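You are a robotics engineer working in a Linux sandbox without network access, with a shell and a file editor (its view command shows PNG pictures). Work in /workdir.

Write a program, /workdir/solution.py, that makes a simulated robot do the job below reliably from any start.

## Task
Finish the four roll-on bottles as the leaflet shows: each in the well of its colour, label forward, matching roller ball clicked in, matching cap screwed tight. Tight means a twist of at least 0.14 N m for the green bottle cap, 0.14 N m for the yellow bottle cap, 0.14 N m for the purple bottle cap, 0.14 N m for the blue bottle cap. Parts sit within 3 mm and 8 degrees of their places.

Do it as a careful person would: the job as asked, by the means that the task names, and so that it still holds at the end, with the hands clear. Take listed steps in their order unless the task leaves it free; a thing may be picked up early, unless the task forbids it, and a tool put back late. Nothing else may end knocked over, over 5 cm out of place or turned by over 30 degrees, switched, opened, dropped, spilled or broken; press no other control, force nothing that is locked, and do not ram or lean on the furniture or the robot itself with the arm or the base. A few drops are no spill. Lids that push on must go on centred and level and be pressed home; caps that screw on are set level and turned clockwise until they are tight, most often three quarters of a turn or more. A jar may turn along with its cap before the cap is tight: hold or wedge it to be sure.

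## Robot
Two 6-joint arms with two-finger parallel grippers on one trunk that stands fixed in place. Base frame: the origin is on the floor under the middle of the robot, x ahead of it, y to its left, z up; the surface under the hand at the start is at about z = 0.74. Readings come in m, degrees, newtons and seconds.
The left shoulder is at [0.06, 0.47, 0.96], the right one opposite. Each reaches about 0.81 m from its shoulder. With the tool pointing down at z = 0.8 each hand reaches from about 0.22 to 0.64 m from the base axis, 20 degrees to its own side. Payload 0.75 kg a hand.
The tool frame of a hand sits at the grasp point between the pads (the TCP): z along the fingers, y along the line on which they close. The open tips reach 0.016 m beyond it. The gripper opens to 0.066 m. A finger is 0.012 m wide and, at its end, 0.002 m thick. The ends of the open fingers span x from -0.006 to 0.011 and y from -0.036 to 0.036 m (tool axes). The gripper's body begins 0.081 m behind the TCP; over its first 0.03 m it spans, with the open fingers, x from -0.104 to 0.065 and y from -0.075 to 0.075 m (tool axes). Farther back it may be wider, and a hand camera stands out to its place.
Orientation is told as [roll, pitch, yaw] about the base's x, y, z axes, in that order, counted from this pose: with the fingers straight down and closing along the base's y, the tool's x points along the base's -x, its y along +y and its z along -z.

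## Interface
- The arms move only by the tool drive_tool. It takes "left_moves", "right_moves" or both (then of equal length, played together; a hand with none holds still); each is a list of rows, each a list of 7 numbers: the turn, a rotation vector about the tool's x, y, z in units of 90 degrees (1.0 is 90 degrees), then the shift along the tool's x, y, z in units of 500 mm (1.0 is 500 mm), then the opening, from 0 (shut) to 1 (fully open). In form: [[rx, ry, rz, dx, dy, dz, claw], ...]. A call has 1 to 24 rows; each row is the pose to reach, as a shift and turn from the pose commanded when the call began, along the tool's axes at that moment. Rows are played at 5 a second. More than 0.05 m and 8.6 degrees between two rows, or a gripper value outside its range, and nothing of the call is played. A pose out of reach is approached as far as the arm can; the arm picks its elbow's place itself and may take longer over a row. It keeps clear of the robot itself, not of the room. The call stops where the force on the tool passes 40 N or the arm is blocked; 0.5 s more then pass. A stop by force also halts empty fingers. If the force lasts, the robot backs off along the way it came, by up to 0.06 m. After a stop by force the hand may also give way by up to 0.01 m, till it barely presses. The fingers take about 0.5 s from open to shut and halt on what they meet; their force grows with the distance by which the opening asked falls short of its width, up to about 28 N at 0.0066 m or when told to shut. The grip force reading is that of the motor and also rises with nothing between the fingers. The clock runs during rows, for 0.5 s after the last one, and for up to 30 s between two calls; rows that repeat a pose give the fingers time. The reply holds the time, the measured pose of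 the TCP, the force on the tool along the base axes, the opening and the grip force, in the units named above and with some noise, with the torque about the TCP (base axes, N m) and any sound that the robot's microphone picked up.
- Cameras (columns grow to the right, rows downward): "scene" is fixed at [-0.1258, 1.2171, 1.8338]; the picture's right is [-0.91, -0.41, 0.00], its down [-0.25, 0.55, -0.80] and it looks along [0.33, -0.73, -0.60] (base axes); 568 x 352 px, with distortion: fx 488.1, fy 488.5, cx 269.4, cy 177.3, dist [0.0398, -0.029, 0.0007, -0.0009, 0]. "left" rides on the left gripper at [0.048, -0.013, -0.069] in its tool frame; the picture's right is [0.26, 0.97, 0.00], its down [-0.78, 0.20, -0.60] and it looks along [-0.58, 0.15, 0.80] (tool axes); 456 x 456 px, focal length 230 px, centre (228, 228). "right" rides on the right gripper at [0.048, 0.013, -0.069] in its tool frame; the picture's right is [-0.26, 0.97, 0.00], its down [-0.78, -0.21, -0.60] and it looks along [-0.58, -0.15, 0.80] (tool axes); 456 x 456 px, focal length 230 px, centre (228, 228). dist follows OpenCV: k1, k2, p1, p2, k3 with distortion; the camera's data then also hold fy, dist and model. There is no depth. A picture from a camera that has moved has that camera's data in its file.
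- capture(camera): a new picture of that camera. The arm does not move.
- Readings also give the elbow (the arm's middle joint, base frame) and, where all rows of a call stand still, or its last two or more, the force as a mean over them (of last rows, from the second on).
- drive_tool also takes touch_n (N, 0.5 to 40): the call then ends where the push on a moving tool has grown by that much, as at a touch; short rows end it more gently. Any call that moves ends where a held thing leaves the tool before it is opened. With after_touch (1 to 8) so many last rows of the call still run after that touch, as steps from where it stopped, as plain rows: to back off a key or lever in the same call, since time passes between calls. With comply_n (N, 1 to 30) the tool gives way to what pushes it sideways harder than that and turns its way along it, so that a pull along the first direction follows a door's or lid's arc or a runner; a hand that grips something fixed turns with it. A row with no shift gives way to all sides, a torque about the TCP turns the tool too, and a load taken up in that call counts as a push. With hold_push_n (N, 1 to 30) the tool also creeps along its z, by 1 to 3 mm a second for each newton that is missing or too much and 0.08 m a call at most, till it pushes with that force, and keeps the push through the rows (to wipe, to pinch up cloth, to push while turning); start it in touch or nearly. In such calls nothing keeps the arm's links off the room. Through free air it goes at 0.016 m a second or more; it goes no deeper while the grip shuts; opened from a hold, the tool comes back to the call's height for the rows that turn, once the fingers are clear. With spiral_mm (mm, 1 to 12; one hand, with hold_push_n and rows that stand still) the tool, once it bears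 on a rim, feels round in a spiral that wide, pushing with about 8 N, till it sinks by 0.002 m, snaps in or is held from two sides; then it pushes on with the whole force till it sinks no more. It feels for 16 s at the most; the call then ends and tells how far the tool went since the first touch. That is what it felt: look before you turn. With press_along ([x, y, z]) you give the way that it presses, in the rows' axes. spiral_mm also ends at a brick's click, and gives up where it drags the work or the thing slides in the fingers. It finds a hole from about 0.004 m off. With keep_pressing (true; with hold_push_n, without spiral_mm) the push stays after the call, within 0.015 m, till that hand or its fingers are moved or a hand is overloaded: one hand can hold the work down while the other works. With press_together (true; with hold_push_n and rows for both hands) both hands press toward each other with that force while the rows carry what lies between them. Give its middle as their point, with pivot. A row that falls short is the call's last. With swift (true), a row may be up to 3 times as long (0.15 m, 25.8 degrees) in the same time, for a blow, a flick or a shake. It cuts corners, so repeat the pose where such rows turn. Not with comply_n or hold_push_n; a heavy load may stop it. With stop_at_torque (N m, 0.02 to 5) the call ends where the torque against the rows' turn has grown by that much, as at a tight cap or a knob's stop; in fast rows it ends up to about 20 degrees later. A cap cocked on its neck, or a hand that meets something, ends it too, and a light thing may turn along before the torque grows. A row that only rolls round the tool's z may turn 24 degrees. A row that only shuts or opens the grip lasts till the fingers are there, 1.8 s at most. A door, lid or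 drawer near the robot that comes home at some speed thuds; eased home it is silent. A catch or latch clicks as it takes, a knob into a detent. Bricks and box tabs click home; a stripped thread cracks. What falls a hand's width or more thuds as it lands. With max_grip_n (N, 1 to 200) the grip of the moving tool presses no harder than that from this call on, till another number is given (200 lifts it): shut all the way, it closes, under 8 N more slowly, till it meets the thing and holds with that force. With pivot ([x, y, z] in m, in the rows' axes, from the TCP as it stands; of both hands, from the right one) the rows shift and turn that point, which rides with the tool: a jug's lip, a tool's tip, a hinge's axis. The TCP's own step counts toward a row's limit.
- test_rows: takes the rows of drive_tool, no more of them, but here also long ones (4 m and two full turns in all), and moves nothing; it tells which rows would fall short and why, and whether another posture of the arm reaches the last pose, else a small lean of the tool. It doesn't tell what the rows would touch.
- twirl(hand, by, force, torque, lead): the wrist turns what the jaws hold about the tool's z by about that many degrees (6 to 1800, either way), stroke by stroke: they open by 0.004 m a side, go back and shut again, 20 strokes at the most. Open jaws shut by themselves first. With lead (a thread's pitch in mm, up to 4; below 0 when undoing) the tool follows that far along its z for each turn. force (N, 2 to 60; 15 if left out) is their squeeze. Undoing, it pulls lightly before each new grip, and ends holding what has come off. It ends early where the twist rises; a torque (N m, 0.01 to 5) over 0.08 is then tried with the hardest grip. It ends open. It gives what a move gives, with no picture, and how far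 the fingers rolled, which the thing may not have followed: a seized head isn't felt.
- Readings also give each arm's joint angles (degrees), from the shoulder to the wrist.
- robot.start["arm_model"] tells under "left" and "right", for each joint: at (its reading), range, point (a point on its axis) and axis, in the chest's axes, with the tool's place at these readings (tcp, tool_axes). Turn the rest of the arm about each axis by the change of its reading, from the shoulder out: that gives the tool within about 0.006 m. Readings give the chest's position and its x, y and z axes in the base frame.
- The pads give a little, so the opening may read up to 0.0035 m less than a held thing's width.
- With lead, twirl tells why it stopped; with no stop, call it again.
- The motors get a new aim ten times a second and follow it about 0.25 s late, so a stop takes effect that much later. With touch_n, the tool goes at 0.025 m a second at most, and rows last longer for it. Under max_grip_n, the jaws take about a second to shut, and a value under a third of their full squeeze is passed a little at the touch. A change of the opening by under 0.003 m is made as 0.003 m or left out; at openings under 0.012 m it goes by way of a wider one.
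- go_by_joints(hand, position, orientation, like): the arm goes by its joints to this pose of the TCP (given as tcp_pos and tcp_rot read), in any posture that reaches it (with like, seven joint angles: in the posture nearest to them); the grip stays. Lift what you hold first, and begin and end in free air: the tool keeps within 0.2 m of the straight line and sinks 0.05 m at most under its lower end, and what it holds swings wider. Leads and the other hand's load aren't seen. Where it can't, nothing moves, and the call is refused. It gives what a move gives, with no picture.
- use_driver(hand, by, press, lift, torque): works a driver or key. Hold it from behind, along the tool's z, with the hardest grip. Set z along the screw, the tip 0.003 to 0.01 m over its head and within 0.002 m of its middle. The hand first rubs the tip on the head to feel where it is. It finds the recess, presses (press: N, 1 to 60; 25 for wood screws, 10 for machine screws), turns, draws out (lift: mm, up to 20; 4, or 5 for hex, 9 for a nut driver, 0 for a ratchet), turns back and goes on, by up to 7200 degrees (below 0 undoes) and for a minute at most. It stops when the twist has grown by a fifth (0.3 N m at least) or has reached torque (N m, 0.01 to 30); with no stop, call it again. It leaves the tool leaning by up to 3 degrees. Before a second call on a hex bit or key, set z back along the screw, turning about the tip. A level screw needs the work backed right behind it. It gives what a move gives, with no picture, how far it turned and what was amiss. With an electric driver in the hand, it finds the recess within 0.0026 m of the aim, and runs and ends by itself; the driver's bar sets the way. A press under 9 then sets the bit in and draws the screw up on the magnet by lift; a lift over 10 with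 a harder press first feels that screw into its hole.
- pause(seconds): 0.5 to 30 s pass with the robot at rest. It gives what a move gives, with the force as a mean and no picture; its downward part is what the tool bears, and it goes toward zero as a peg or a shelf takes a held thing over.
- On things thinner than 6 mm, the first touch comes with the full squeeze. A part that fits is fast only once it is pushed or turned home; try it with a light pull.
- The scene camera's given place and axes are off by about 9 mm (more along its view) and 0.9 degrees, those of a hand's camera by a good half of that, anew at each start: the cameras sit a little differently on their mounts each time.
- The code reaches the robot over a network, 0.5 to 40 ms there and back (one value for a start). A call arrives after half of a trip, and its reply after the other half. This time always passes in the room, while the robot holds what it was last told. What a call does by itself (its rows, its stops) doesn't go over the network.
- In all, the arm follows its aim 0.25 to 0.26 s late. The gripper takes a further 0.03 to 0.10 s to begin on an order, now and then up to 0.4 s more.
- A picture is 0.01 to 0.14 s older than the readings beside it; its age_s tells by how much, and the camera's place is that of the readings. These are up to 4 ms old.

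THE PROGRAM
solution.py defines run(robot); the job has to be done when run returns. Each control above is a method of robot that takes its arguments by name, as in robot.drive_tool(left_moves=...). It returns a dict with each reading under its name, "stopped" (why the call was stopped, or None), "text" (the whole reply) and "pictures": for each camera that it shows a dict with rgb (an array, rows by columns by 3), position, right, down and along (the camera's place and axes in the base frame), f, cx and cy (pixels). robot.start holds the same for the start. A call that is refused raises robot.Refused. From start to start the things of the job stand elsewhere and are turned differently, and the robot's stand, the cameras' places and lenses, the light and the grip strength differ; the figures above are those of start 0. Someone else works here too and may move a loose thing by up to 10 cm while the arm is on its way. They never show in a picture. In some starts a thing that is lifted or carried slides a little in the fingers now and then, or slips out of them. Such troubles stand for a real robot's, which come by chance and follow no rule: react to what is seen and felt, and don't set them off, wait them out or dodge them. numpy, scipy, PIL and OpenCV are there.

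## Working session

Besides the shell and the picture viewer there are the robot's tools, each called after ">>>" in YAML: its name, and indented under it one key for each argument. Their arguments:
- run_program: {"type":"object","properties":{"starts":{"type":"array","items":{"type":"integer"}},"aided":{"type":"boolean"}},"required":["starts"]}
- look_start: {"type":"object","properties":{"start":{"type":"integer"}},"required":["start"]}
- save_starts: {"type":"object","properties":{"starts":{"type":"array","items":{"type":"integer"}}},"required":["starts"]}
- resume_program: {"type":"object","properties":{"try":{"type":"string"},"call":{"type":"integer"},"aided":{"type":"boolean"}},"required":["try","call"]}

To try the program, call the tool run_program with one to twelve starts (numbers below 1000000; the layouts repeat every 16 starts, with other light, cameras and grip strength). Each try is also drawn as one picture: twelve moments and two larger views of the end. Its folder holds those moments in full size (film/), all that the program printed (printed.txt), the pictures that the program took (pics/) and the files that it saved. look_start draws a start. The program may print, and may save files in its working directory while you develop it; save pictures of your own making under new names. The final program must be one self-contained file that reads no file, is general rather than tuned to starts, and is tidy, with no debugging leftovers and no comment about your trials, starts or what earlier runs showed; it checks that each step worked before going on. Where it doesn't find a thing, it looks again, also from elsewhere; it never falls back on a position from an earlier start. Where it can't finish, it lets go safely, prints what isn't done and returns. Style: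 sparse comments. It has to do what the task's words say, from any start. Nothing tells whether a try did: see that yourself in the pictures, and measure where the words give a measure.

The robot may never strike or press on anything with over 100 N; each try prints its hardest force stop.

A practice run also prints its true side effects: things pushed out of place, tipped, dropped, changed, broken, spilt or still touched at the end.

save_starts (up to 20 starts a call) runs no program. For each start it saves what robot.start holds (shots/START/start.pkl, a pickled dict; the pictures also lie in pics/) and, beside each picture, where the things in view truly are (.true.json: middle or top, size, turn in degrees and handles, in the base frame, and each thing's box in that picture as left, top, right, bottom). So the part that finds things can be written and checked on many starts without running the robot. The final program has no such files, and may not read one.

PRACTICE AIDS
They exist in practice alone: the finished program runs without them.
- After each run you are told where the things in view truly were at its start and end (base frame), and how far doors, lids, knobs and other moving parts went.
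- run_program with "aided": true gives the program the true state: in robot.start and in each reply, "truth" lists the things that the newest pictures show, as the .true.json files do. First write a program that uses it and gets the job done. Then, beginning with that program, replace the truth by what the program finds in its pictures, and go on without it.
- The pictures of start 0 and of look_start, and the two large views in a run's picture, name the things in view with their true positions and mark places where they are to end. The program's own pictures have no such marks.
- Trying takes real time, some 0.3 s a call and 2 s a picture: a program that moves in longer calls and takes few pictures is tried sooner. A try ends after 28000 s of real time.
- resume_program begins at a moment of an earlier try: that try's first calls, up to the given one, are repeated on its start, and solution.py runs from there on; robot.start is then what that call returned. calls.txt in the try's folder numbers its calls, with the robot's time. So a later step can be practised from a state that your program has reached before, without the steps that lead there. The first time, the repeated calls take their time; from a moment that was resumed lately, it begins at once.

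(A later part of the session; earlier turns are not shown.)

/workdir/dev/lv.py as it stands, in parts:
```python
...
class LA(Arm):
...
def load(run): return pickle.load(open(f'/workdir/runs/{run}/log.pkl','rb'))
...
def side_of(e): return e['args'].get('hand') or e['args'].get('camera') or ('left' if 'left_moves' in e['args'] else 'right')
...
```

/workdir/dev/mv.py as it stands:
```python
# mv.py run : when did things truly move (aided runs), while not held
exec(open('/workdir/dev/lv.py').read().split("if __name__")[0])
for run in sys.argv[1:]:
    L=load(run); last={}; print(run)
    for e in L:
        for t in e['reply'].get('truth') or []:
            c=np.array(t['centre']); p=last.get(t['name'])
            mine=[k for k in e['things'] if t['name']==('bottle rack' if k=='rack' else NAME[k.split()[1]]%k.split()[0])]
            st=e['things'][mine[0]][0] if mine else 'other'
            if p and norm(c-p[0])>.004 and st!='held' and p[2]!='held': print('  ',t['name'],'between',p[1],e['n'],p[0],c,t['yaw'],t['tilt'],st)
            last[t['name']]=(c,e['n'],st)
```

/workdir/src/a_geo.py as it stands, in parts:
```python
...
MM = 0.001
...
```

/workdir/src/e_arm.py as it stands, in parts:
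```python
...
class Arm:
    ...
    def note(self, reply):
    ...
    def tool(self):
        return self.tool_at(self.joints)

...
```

```bash
cd /workdir && python3 dev/mv.py 013_start2 013_start3 013_start1 013_start5 013_start0 013_start7 2>&1 | cut -c1-170 | head -50
```

```text
013_start2
   yellow roller ball insert between 195 196 [0.3  0.11 0.75] [0.37 0.07 0.75] 18.0 95 loose
   bottle rack between 247 248 [0.44 0.09 0.76] [0.42 0.1  0.76] -84.0 0 loose
   green roll-on bottle between 247 248 [0.44 0.17 0.79] [0.42 0.18 0.79] -84.0 0 fitted
   yellow roll-on bottle between 247 248 [0.44 0.12 0.79] [0.43 0.13 0.79] -84.0 0 fitted
   purple roll-on bottle between 247 248 [0.44 0.06 0.79] [0.43 0.07 0.79] -84.0 0 fitted
   blue roll-on bottle between 247 248 [0.45 0.01 0.79] [0.44 0.02 0.79] -85.0 0 fitted
   green roller ball insert between 247 248 [0.44 0.17 0.83] [0.42 0.18 0.83] 79.0 0 fitted
   bottle rack between 268 269 [0.42 0.1  0.76] [0.41 0.11 0.76] -82.0 0 loose
   green roll-on bottle between 268 269 [0.42 0.18 0.79] [0.41 0.19 0.79] -82.0 0 fitted
   yellow roll-on bottle between 268 269 [0.42 0.13 0.79] [0.42 0.14 0.79] -82.0 0 fitted
   purple roll-on bottle between 268 269 [0.43 0.07 0.79] [0.42 0.09 0.79] -82.0 0 fitted
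   blue roll-on bottle between 268 269 [0.44 0.02 0.79] [0.43 0.03 0.79] -82.0 0 fitted
   green roller ball insert between 268 269 [0.42 0.18 0.83] [0.41 0.19 0.83] 82.0 0 fitted
   bottle rack between 286 287 [0.41 0.11 0.76] [0.41 0.12 0.76] -79.0 0 loose
   green roll-on bottle between 286 287 [0.41 0.19 0.79] [0.4  0.2  0.79] -79.0 0 fitted
   yellow roll-on bottle between 286 287 [0.41 0.14 0.79] [0.41 0.14 0.79] -79.0 0 fitted
   purple roll-on bottle between 286 287 [0.42 0.09 0.79] [0.42 0.09 0.79] -79.0 0 fitted
   blue roll-on bottle between 286 287 [0.43 0.03 0.79] [0.43 0.04 0.79] -80.0 0 fitted
   green roller ball insert between 286 287 [0.41 0.19 0.83] [0.4  0.2  0.83] 84.0 0 fitted
013_start3
   purple roller ball insert between 54 55 [ 0.51 -0.08  0.75] [ 0.51 -0.08  0.75] 81.0 95 loose
   green roller ball insert between 212 213 [ 0.59 -0.08  0.75] [ 0.6  -0.08  0.75] 60.0 87 loose
   blue bottle cap between 527 528 [0.42 0.12 0.75] [0.36 0.14 0.75] -98.0 90 loose
013_start1
   blue roll-on bottle between 384 385 [ 0.46 -0.14  0.79] [ 0.46 -0.14  0.79] -90.0 1 fitted
   blue roll-on bottle between 385 386 [ 0.46 -0.14  0.79] [ 0.46 -0.14  0.79] -89.0 0 fitted
   green bottle cap between 395 396 [ 0.35 -0.25  0.75] [ 0.36 -0.24  0.75] -179.0 90 loose
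013_start5
013_start0
013_start7
   green roller ball insert between 60 61 [ 0.36 -0.09  0.75] [ 0.36 -0.09  0.75] 56.0 95 loose
   blue bottle cap between 75 76 [ 0.36 -0.16  0.75] [ 0.35 -0.17  0.75] -151.0 90 loose
```

```bash
cd /workdir && python3 dev/lv.py 013_start2 191 203 | cut -c1-170; echo; python3 dev/lv.py 013_start3 525 537 | cut -c1-170; echo;  python3 dev/lv.py 013_start3 50 58 | cut -c1-170; echo; python3 dev/lv.py 013_start3 208 218 | cut -c1-170; echo; python3 dev/lv.py 013_start7 56 80 | cut -c1-170
```

```text
191 l set_roller/let_go/open_to 1 t273 p [450.7 171.2 102.5] err [ 1.6 -1.9  2.5] 0.2 F [ 0.7 -0.8 -3.8] Tz 0.02 w25.5 g0 
192 l set_roller/let_go/move 4 t274 p [450.5 171.9 152. ] err [0.6 0.2 0.6] 0.2 F [ 1.1 -0.6 -2.6] Tz 0.07 w25.5 g0 
193 LOOK left look
194 l set_roller/fetch/take/travel 20 t279 p [305.8 104.5  69.8] err [-1.9  1.9  0.5] 0.1 F [-0.1  0.1  1.9] Tz 0.01 w65.6 g0 
195 LOOK left set_roller/fetch/take/look
196 l set_roller/fetch/take/move 3 t281 p [306.  103.5  44.5] err [-1.7  1.1  0.1] 0.4 F [ 0.2 -0.2  1.7] Tz -0.02 w29.5 g0 
197 l set_roller/fetch/take/move 3 t282 p [309.  100.2  27.5] err [ 1.3 -2.2  0.1] 0.4 F [-4.8  4.3  1.8] Tz -0.02 w29.5 g0 
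198 l set_roller/fetch/take/move 3 t283 p [309.3 101.9  19.9] err [ 1.5 -0.5  0.5] 0.4 F [-2.5  3.   2.3] Tz 0.06 w29.5 g0 
199 l set_roller/fetch/take/open_to 1 t284 p [309.8 101.6  19.4] err [ 2.  -0.8 -0. ] 0.5 F [-1.3  1.1  1.9] Tz 0.02 w0.0 g19 
200 l set_roller/fetch/take/open_to 3 t285 p [310.4 102.1  19.1] err [ 2.7 -0.3 -0.4] 0.5 F [-2.9  3.1  1.3] Tz 0.02 w29.9 g0 
201 l set_roller/fetch/take/move 4 t287 p [308.8 102.7  69.7] err [1.1 0.3 0.2] 0.2 F [ 0.1 -1.7 -3.5] Tz 0.05 w29.9 g0 
202 l set_roller/fetch/take/travel 3 t288 p [308.9 102.3  70. ] err [ 1.2 -0.1  0.6] 0.4 F [-0.7  2.2  1.4] Tz -0.04 w66.0 g0 
203 LOOK left set_roller/fetch/take/look

525 l set_cap/let_go/move 4 t783 p [542.5 138.5 149.5] err [-0.   1.4 -0.5] 0.6 F [ 0.7 -0.4 -2.9] Tz -0.07 w34.2 g0 
526 LOOK left look
527 l set_cap/fetch/examine/look_at/travel 23 t788 p [423.  129.2 122.2] err [18.8  1.3 64.5] 21.6 F [ 2.8 -4.7 -2.6] Tz -0.12 w66.0 g0 
528 l set_cap/fetch/examine/look_at/travel 9 t790 p [404.3 129.7  58.1] err [0.1 1.8 0.4] 0.3 F [-0.1 -1.1  2.1] Tz 0.10 w66.0 g0 
529 LOOK left set_cap/fetch/examine/look_at/look
530 l set_cap/fetch/examine/look_at/travel 24 t796 p [385.1 161.   89.3] err [ 0.9 22.1 31.6] 88.1 F [-4.1  5.1  1. ] Tz 0.02 w66.0 g0 
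531 l set_cap/fetch/examine/look_at/travel 19 t800 p [385.5 139.6  58.9] err [1.2 0.7 1.2] 0.3 F [ 1.  -0.4  2.9] Tz -0.05 w66.0 g0 
532 LOOK left set_cap/fetch/examine/look_at/look
533 l set_cap/fetch/examine/find/look_at/travel 9 t803 p [363.2 134.4 127.5] err [1.9 1.8 0.2] 0.4 F [ 3.5 -4.9 -0.4] Tz 0.03 w66.0 g0 
534 LOOK left set_cap/fetch/examine/find/look_at/look
535 l set_cap/fetch/examine/look_at/travel 10 t806 p [378.4 128.4  58.4] err [1.1 1.  0.7] 0.4 F [-4.3  3.9  1.6] Tz 0.01 w66.0 g0 
536 LOOK left set_cap/fetch/examine/look_at/look
537 l set_cap/fetch/take/travel 24 t812 p [404.8 166.4 102.4] err [50.2 23.3 32.5] 95.0 F [ 4.8 -6.  -2.2] Tz 0.09 w66.0 g0 

50 LOOK left set_bottle/fetch/take/look
51 l set_bottle/fetch/take/move 3 t93 p [500.1 -32.8  74.6] err [-0.3 -0.4  1.9] 0.1 F [ 2.2 -0.7  1.9] Tz -0.06 w43.0 g0 
52 l set_bottle/fetch/take/move 3 t94 p [500.9 -32.3  54.7] err [ 0.4  0.2 -0.9] 0.3 F [ 0.9 -1.4  1.4] Tz -0.07 w43.0 g0 
53 l set_bottle/fetch/take/move 3 t95 p [501.4 -31.3  46.9] err [ 1.   1.2 -0.8] 0.4 F [ 2.  -1.7  1.2] Tz -0.08 w43.0 g0 
54 l set_bottle/fetch/take/open_to 1 t96 p [501.3 -31.4  46.8] err [ 0.9  1.1 -0.9] 0.4 F [ 2.4 -1.2  3.2] Tz -0.06 w29.2 g32 
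55 l set_bottle/fetch/take/move 4 t98 p [501.7 -32.2  86.1] err [ 1.3  0.2 -1.6] 0.2 F [ 4.1 -4.6 -3.6] Tz 0.04 w29.2 g32 
56 LOOK left set_bottle/fetch/take/look
57 l set_bottle/hover/travel 24 t103 p [543.9 184.7 135. ] err [ -1.9 -63.7  32.3] 44.0 F [ 7.3 -5.7 -0.3] Tz -0.01 w29.2 g32 
58 l set_bottle/hover/travel 12 t106 p [542.5 248.9 104.9] err [-3.3  0.5  2.2] 0.2 F [ 1.2 -0.3  1.1] Tz 0.02 w29.2 g32 

208 r set_roller/fetch/take/travel 22 t304 p [594.3 -76.   66.5] err [-1.2  2.4  1.5] 0.2 F [-7.  -5.1  1.9] Tz 0.02 w66.0 g0 
209 LOOK right set_roller/fetch/take/look
210 r set_roller/fetch/take/move 3 t306 p [595.6 -75.9  42.3] err [-0.8  2.   2.3] 0.1 F [-7.3 -4.5  1.9] Tz 0.04 w36.0 g0 
211 r set_roller/fetch/take/move 3 t307 p [598.2 -76.1  28.6] err [1.8 1.8 5.6] 0.8 F [0.5 0.7 3. ] Tz 0.02 w36.0 g0 
212 r set_roller/fetch/take/move 3 t308 p [595.  -79.3  14. ] err [-1.4 -1.4 -1. ] 0.6 F [-7.  -3.7  4.7] Tz -0.01 w35.9 g0 
213 r set_roller/fetch/take/open_to 1 t309 p [596.4 -80.4  13.9] err [-0.  -2.5 -1.1] 0.4 F [-5.1 -3.5  3.7] Tz 0.01 w21.8 g31 
214 r set_roller/fetch/take/move 4 t310 p [594.9 -81.9  47.7] err [-1.5 -4.  -7.3] 0.7 F [ 7.3  4.3 -3.1] Tz -0.01 w21.8 g32 
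215 LOOK right set_roller/fetch/take/look
216 r set_roller/fetch/put_down/travel 14 t314 p [386.6  -8.6  53.4] err [ 0.2 -0.1  0.1] 0.3 F [ 7.4  6.2 -3. ] Tz -0.06 w21.8 g32 
217 r set_roller/fetch/put_down/move 3 t315 p [388.2  -7.8  26. ] err [1.8 0.7 0.7] 0.4 F [-4.5 -3.8  2.1] Tz 0.09 w21.8 g32 
218 r set_roller/fetch/put_down/move 3 t316 p [386.5  -8.1  14.5] err [0.2 0.4 2.2] 0.3 F [-3.6 -3.8  4.5] Tz 0.08 w21.8 g32 

56 LOOK left make_room/take/look
57 l make_room/put_down/travel 16 t103 p [ 359.8 -101.6   58.7] err [-3.2  1.  -1.6] 0.2 F [ 0.  -1.1  2.5] Tz 0.04 w15.1 g33 
58 l make_room/put_down/move 3 t104 p [ 361.  -100.4   30.5] err [-2.   2.1 -1.8] 0.3 F [-0.9  2.1  1.1] Tz 0.01 w15.1 g33 
59 l make_room/put_down/move 3 t105 p [ 362.7 -104.3   21.9] err [-0.3 -1.8  2.6] 0.2 F [-4.5  8.2  2. ] Tz 0.03 w15.1 g33 
60 l make_room/put_down/let_go/open_to 1 t106 p [ 363.1 -104.    22. ] err [ 0.1 -1.5  2.6] 0.2 F [ 1.1 -0.2 -0.4] Tz -0.01 w26.1 g0 
61 l make_room/put_down/let_go/move 4 t108 p [ 364.8 -104.4   73.1] err [ 2.1 -0.   1.3] 0.1 F [ 0.4 -0.8 -2.5] Tz -0.01 w26.1 g0 
62 l make_room/take/travel/park/travel 22 t114 p [270.8 450.6 278.1] err [ 0.8  0.6 -1.9] 0.2 F [ 3.5 -0.3  0.3] Tz -0.01 w26.1 g0 
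63 r make_room/take/travel 18 t118 p [526.4 -54.4  69.8] err [-0.6  1.2  0.9] 0.7 F [-8.5 -4.2  1.3] Tz -0.07 w66.1 g0 
64 LOOK right make_room/take/look
65 r make_room/take/move 3 t119 p [525.2 -56.7  44.5] err [-1.9 -0.3  0.7] 0.3 F [0.7 0.4 1.3] Tz 0.07 w38.0 g0 
66 r make_room/take/move 3 t120 p [528.1 -55.8  28.2] err [1.  0.6 1.4] 0.3 F [-4.9 -2.6  2. ] Tz 0.10 w38.0 g0 
67 r make_room/take/move 3 t122 p [527.2 -56.   18.2] err [ 0.1  0.4 -0.6] 0.4 F [-3.8 -2.3  1.4] Tz 0.00 w38.0 g0 
68 r make_room/take/open_to 1 t123 p [527.6 -56.   17.9] err [ 0.5  0.5 -0.9] 0.5 F [1.8 0.1 1.2] Tz 0.12 w23.2 g34 
69 r make_room/take/move 4 t124 p [529.2 -56.4  59.2] err [2.1 0.1 0.3] 0.6 F [ 6.7  4.2 -3.6] Tz -0.06 w23.2 g33 
70 LOOK right make_room/take/look
71 r make_room/put_down/travel 24 t130 p [ 395.4 -107.5   95. ] err [43.3 40.9 36.9] 81.5 F [ 5.6  5.8 -2.5] Tz -0.08 w23.2 g33 
72 r make_room/put_down/travel 17 t134 p [ 351.4 -149.1   57. ] err [-0.7 -0.6 -1.1] 0.4 F [0.  0.  1.2] Tz -0.10 w23.2 g33 
73 r make_room/put_down/move 3 t135 p [ 353.1 -147.    29.6] err [ 1.   1.5 -0.4] 0.2 F [-1.4 -0.8  1.6] Tz -0.08 w23.2 g33 
74 r make_room/put_down/move 3 t136 p [ 351.4 -149.7   18.5] err [-0.7 -1.3  1.4] 0.4 F [-4.6 -5.3  5.5] Tz -0.14 w23.2 g33 
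75 r make_room/put_down/let_go/open_to 1 t137 p [ 351.8 -148.    17.3] err [-0.2  0.4  0.2] 0.2 F [-1.8 -2.7  1.5] Tz -0.01 w34.2 g0 
76 r make_room/put_down/let_go/move 4 t138 p [ 350.4 -152.3   67.3] err [-1.  -2.6 -1.2] 0.4 F [ 2.4  3.9 -3.1] Tz 0.09 w34.2 g0 
77 r set_bottle/fetch/take/travel/park/travel 20 t143 p [ 269.9 -451.2  279.2] err [-0.1 -1.2 -0.8] 0.4 F [4.7 0.7 0.1] Tz 0.03 w34.2 g0 
78 l set_bottle/fetch/take/travel 23 t148 p [566.2 150.1 171.2] err [-7.4 70.5 77.6] 29.7 F [-6.1  3.6 -0.1] Tz 0.04 w66.1 g0 
79 l set_bottle/fetch/take/travel 9 t150 p [574.1  77.9  92.8] err [ 0.5 -1.7 -0.8] 0.3 F [ 0.5 -1.4  1.3] Tz 0.02 w66.1 g0 
80 LOOK left set_bottle/fetch/take/look
```

```bash
cd /workdir && cat > dev/t32.py <<'E'
exec(open('/workdir/dev/lv.py').read().split("if __name__")[0])
np.set_printoptions(precision=1)
for run in sys.argv[1:]:
    L=load(run); print(run); k=0
    for i,e in enumerate(L):
        st='/'.join(x.split(':')[0] for x in e['stack'])
        if 'set_roller/press' in st or 'set_roller/sink' in st:
            s=side_of(e); d=e['arms'][s]; c=d['held'].split()[0]; T={t['name']:t for t in e['reply'].get('truth') or []}
            r,b=T.get(c+' roller ball insert'),T.get(c+' roll-on bottle'); A=LA(s,d); A.note(e['reply'])
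            k+=1
            if k<36: print(e['n'],c,st.split('/')[3 if 'body' in st else 2],'h %.1f'%(((A.tool@d['grasp'])[2,3]-.82767)/MM),A.force,r and (r['centre'],r['tilt'],r['foot_top_z']),b and b['centre'],'SNAP' if 'snap' in e['reply']['text'] else '')
E
python3 dev/t32.py 013_start3 013_start2 | cut -c1-170
```

```text
013_start3
238 green sink h 4.3 [-4.   0.7  1.2] ([0.541, 0.247, 0.831], 1, [0.82, 0.843]) [0.542, 0.246, 0.787] 
239 green sink h 1.7 [-4.2  0.1  2. ] ([0.543, 0.245, 0.829], 0, [0.817, 0.84]) [0.543, 0.245, 0.787] 
240 green sink h 1.6 [-4.3 -0.7  6. ] ([0.543, 0.245, 0.829], 0, [0.817, 0.84]) [0.543, 0.245, 0.787] 
241 green press h 0.4 [ 4.3  0.3 15.4] ([0.542, 0.245, 0.827], 0, [0.816, 0.839]) [0.542, 0.245, 0.787] SNAP
263 yellow sink h 6.2 [-3.8  3.8  2.6] ([0.543, 0.189, 0.833], 1, [0.821, 0.845]) [0.543, 0.19, 0.787] 
264 yellow sink h 1.8 [ 0.4 -0.9  1.9] ([0.543, 0.19, 0.829], 1, [0.817, 0.841]) [0.543, 0.19, 0.787] 
265 yellow sink h 1.8 [-4.4  6.2  5.5] ([0.544, 0.188, 0.829], 1, [0.817, 0.841]) [0.544, 0.189, 0.787] 
266 yellow press h 0.5 [ 2.1 -1.1 15.7] ([0.543, 0.19, 0.828], 0, [0.816, 0.839]) [0.543, 0.19, 0.787] SNAP
303 purple sink h 9.7 [-2.7  4.7  1.8] ([0.544, 0.133, 0.837], 1, [0.825, 0.849]) [0.543, 0.135, 0.787] 
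311 purple sink h 4.2 [-1.5  2.8  1.9] ([0.543, 0.135, 0.831], 1, [0.82, 0.843]) [0.543, 0.135, 0.787] 
312 purple sink h 4.0 [-3.9  3.8  1.7] ([0.543, 0.134, 0.832], 1, [0.82, 0.843]) [0.543, 0.135, 0.787] 
313 purple sink h 1.8 [-3.4  4.6  2.7] ([0.544, 0.134, 0.829], 1, [0.817, 0.841]) [0.543, 0.135, 0.787] 
314 purple press h 0.1 [ 3.7 -3.8 12.5] ([0.543, 0.135, 0.828], 0, [0.816, 0.839]) [0.543, 0.135, 0.787] SNAP
340 blue sink h 9.1 [-3.  -3.9  2.4] ([0.543, 0.077, 0.836], 0, [0.825, 0.848]) [0.544, 0.081, 0.787] 
341 blue sink h 8.4 [-5.4 -6.4  5.3] ([0.544, 0.078, 0.836], 1, [0.824, 0.847]) [0.545, 0.081, 0.787] 
348 blue sink h 8.8 [-6.9 -5.4  1.9] ([0.542, 0.079, 0.836], 0, [0.824, 0.847]) [0.545, 0.081, 0.787] 
349 blue sink h 2.3 [-0.7 -0.5  3.6] ([0.543, 0.078, 0.829], 0, [0.818, 0.841]) [0.544, 0.079, 0.788] 
350 blue sink h 2.2 [-3.7 -2.8  2.8] ([0.543, 0.079, 0.829], 1, [0.818, 0.841]) [0.544, 0.08, 0.787] 
351 blue press h 0.8 [ 3.3  4.2 15. ] ([0.543, 0.078, 0.828], 1, [0.816, 0.839]) [0.543, 0.079, 0.787] SNAP
013_start2
186 green sink h 8.3 [-5.8  1.8  1.4] ([0.444, 0.17, 0.835], 1, [0.823, 0.847]) [0.444, 0.17, 0.787] 
187 green sink h 2.8 [-1.2  0.4  1.7] ([0.443, 0.17, 0.829], 1, [0.818, 0.841]) [0.443, 0.17, 0.787] 
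188 green sink h 2.0 [-8.3  3.1  5.1] ([0.445, 0.169, 0.829], 1, [0.817, 0.841]) [0.444, 0.17, 0.787] 
189 green press h 0.8 [-3.9  3.  15.6] ([0.444, 0.169, 0.828], 1, [0.816, 0.839]) [0.444, 0.17, 0.787] SNAP
239 yellow sink h 7.6 [-0.1 -0.1  2.3] ([0.442, 0.116, 0.834], 1, [0.823, 0.846]) [0.444, 0.116, 0.787] 
240 yellow sink h 2.6 [-1.2  2.2  2.7] ([0.442, 0.116, 0.829], 2, [0.818, 0.841]) [0.443, 0.116, 0.787] 
241 yellow sink h 2.7 [-2.8  4.   2.5] ([0.445, 0.114, 0.83], 1, [0.818, 0.841]) [0.444, 0.115, 0.787] 
242 yellow press h 1.7 [-0.5 -0.6 16. ] ([0.444, 0.115, 0.829], 1, [0.817, 0.84]) [0.444, 0.116, 0.787] 
243 yellow press h 1.6 [ 2.2 -2.6 20.3] ([0.444, 0.115, 0.829], 1, [0.817, 0.84]) [0.444, 0.116, 0.787] 
244 yellow press h 1.6 [ 1.4 -3.9 24.4] ([0.444, 0.116, 0.829], 1, [0.817, 0.84]) [0.444, 0.116, 0.787] 
245 yellow press h 1.6 [ 2.  -3.5 26.6] ([0.444, 0.116, 0.828], 1, [0.817, 0.84]) [0.444, 0.116, 0.787] 
246 yellow press h 1.4 [ 3.1 -4.9 34.3] ([0.444, 0.116, 0.828], 1, [0.817, 0.84]) [0.443, 0.116, 0.787] 
247 yellow press h 1.4 [ 2.9 -5.4 39.4] ([0.443, 0.116, 0.828], 1, [0.817, 0.84]) [0.443, 0.116, 0.787] 
260 yellow sink h 8.2 [-2.7  4.   1.3] ([0.444, 0.115, 0.835], 1, [0.824, 0.847]) [0.426, 0.13, 0.787] 
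261 yellow sink h 1.1 [-1.1  1.5  1.9] ([0.443, 0.116, 0.828], 1, [0.817, 0.84]) [0.426, 0.13, 0.787] 
262 yellow sink h -0.2 [-1.4  2.5  1.3] ([0.444, 0.114, 0.827], 1, [0.815, 0.839]) [0.426, 0.13, 0.787] 
263 yellow press h -4.2 [ 2.  -3.4 13.2] ([0.443, 0.115, 0.823], 1, [0.811, 0.834]) [0.426, 0.13, 0.787] 
264 yellow press h -4.3 [ 3.9 -5.6 18.9] ([0.442, 0.115, 0.823], 1, [0.811, 0.834]) [0.426, 0.13, 0.787] 
265 yellow press h -4.4 [ 3.9 -4.2 22.7] ([0.442, 0.115, 0.822], 1, [0.811, 0.834]) [0.426, 0.13, 0.787] 
266 yellow press h -4.5 [ 4.7 -5.8 26.4] ([0.442, 0.115, 0.822], 1, [0.811, 0.834]) [0.425, 0.13, 0.787] 
267 yellow press h -4.6 [ 5.6 -7.4 32.1] ([0.442, 0.115, 0.822], 1, [0.811, 0.834]) [0.425, 0.13, 0.787] 
268 yellow press h -4.8 [ 7.8 -8.8 36.4] ([0.442, 0.115, 0.822], 1, [0.81, 0.834]) [0.425, 0.13, 0.787] 
278 yellow sink h 8.3 [-3.   2.8  2.1] ([0.445, 0.115, 0.835], 1, [0.824, 0.847]) [0.416, 0.139, 0.787] 
279 yellow sink h 3.6 [0.1 0.  1.8] ([0.444, 0.116, 0.831], 1, [0.819, 0.842]) [0.416, 0.139, 0.787] 
280 yellow sink h 1.2 [-3.1  3.3  0.7] ([0.445, 0.115, 0.828], 1, [0.817, 0.84]) [0.416, 0.139, 0.787] 
281 yellow press h -9.7 [ 1.5 -2.2  8.1] ([0.441, 0.12, 0.818], 1, [0.806, 0.829]) [0.416, 0.139, 0.787] 
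282 yellow press h -9.8 [ 0.7 -3.7 13.2] ([0.441, 0.12, 0.817], 1, [0.806, 0.829]) [0.416, 0.139, 0.787] 
283 yellow press h -10.0 [ 2.6 -3.4 17.9] ([0.44, 0.12, 0.817], 2, [0.805, 0.829]) [0.416, 0.139, 0.787] 
284 yellow press h -10.2 [ 3.8 -4.9 23.2] ([0.44, 0.12, 0.817], 2, [0.805, 0.829]) [0.415, 0.14, 0.787] 
285 yellow press h -10.3 [ 3.6 -4.3 29.4] ([0.44, 0.12, 0.817], 2, [0.805, 0.829]) [0.415, 0.14, 0.787] 
286 yellow press h -10.3 [ 5.  -5.6 32.7] ([0.44, 0.12, 0.817], 2, [0.805, 0.829]) [0.415, 0.14, 0.787] 
295 yellow sink h 5.6 [ 0.6 -1.8  0.9] ([0.442, 0.116, 0.833], 2, [0.821, 0.845]) [0.408, 0.144, 0.787] 
296 yellow sink h 3.1 [-1.6  2.7  1.5] ([0.443, 0.115, 0.83], 2, [0.818, 0.842]) [0.408, 0.144, 0.787] 
297 yellow sink h -0.2 [ 0.1 -0.6  1.6] ([0.443, 0.115, 0.827], 2, [0.815, 0.839]) [0.408, 0.144, 0.787] 
298 yellow press h -12.9 [-1.1  1.1  9.5] ([0.44, 0.122, 0.814], 1, [0.803, 0.826]) [0.408, 0.144, 0.787] 
```

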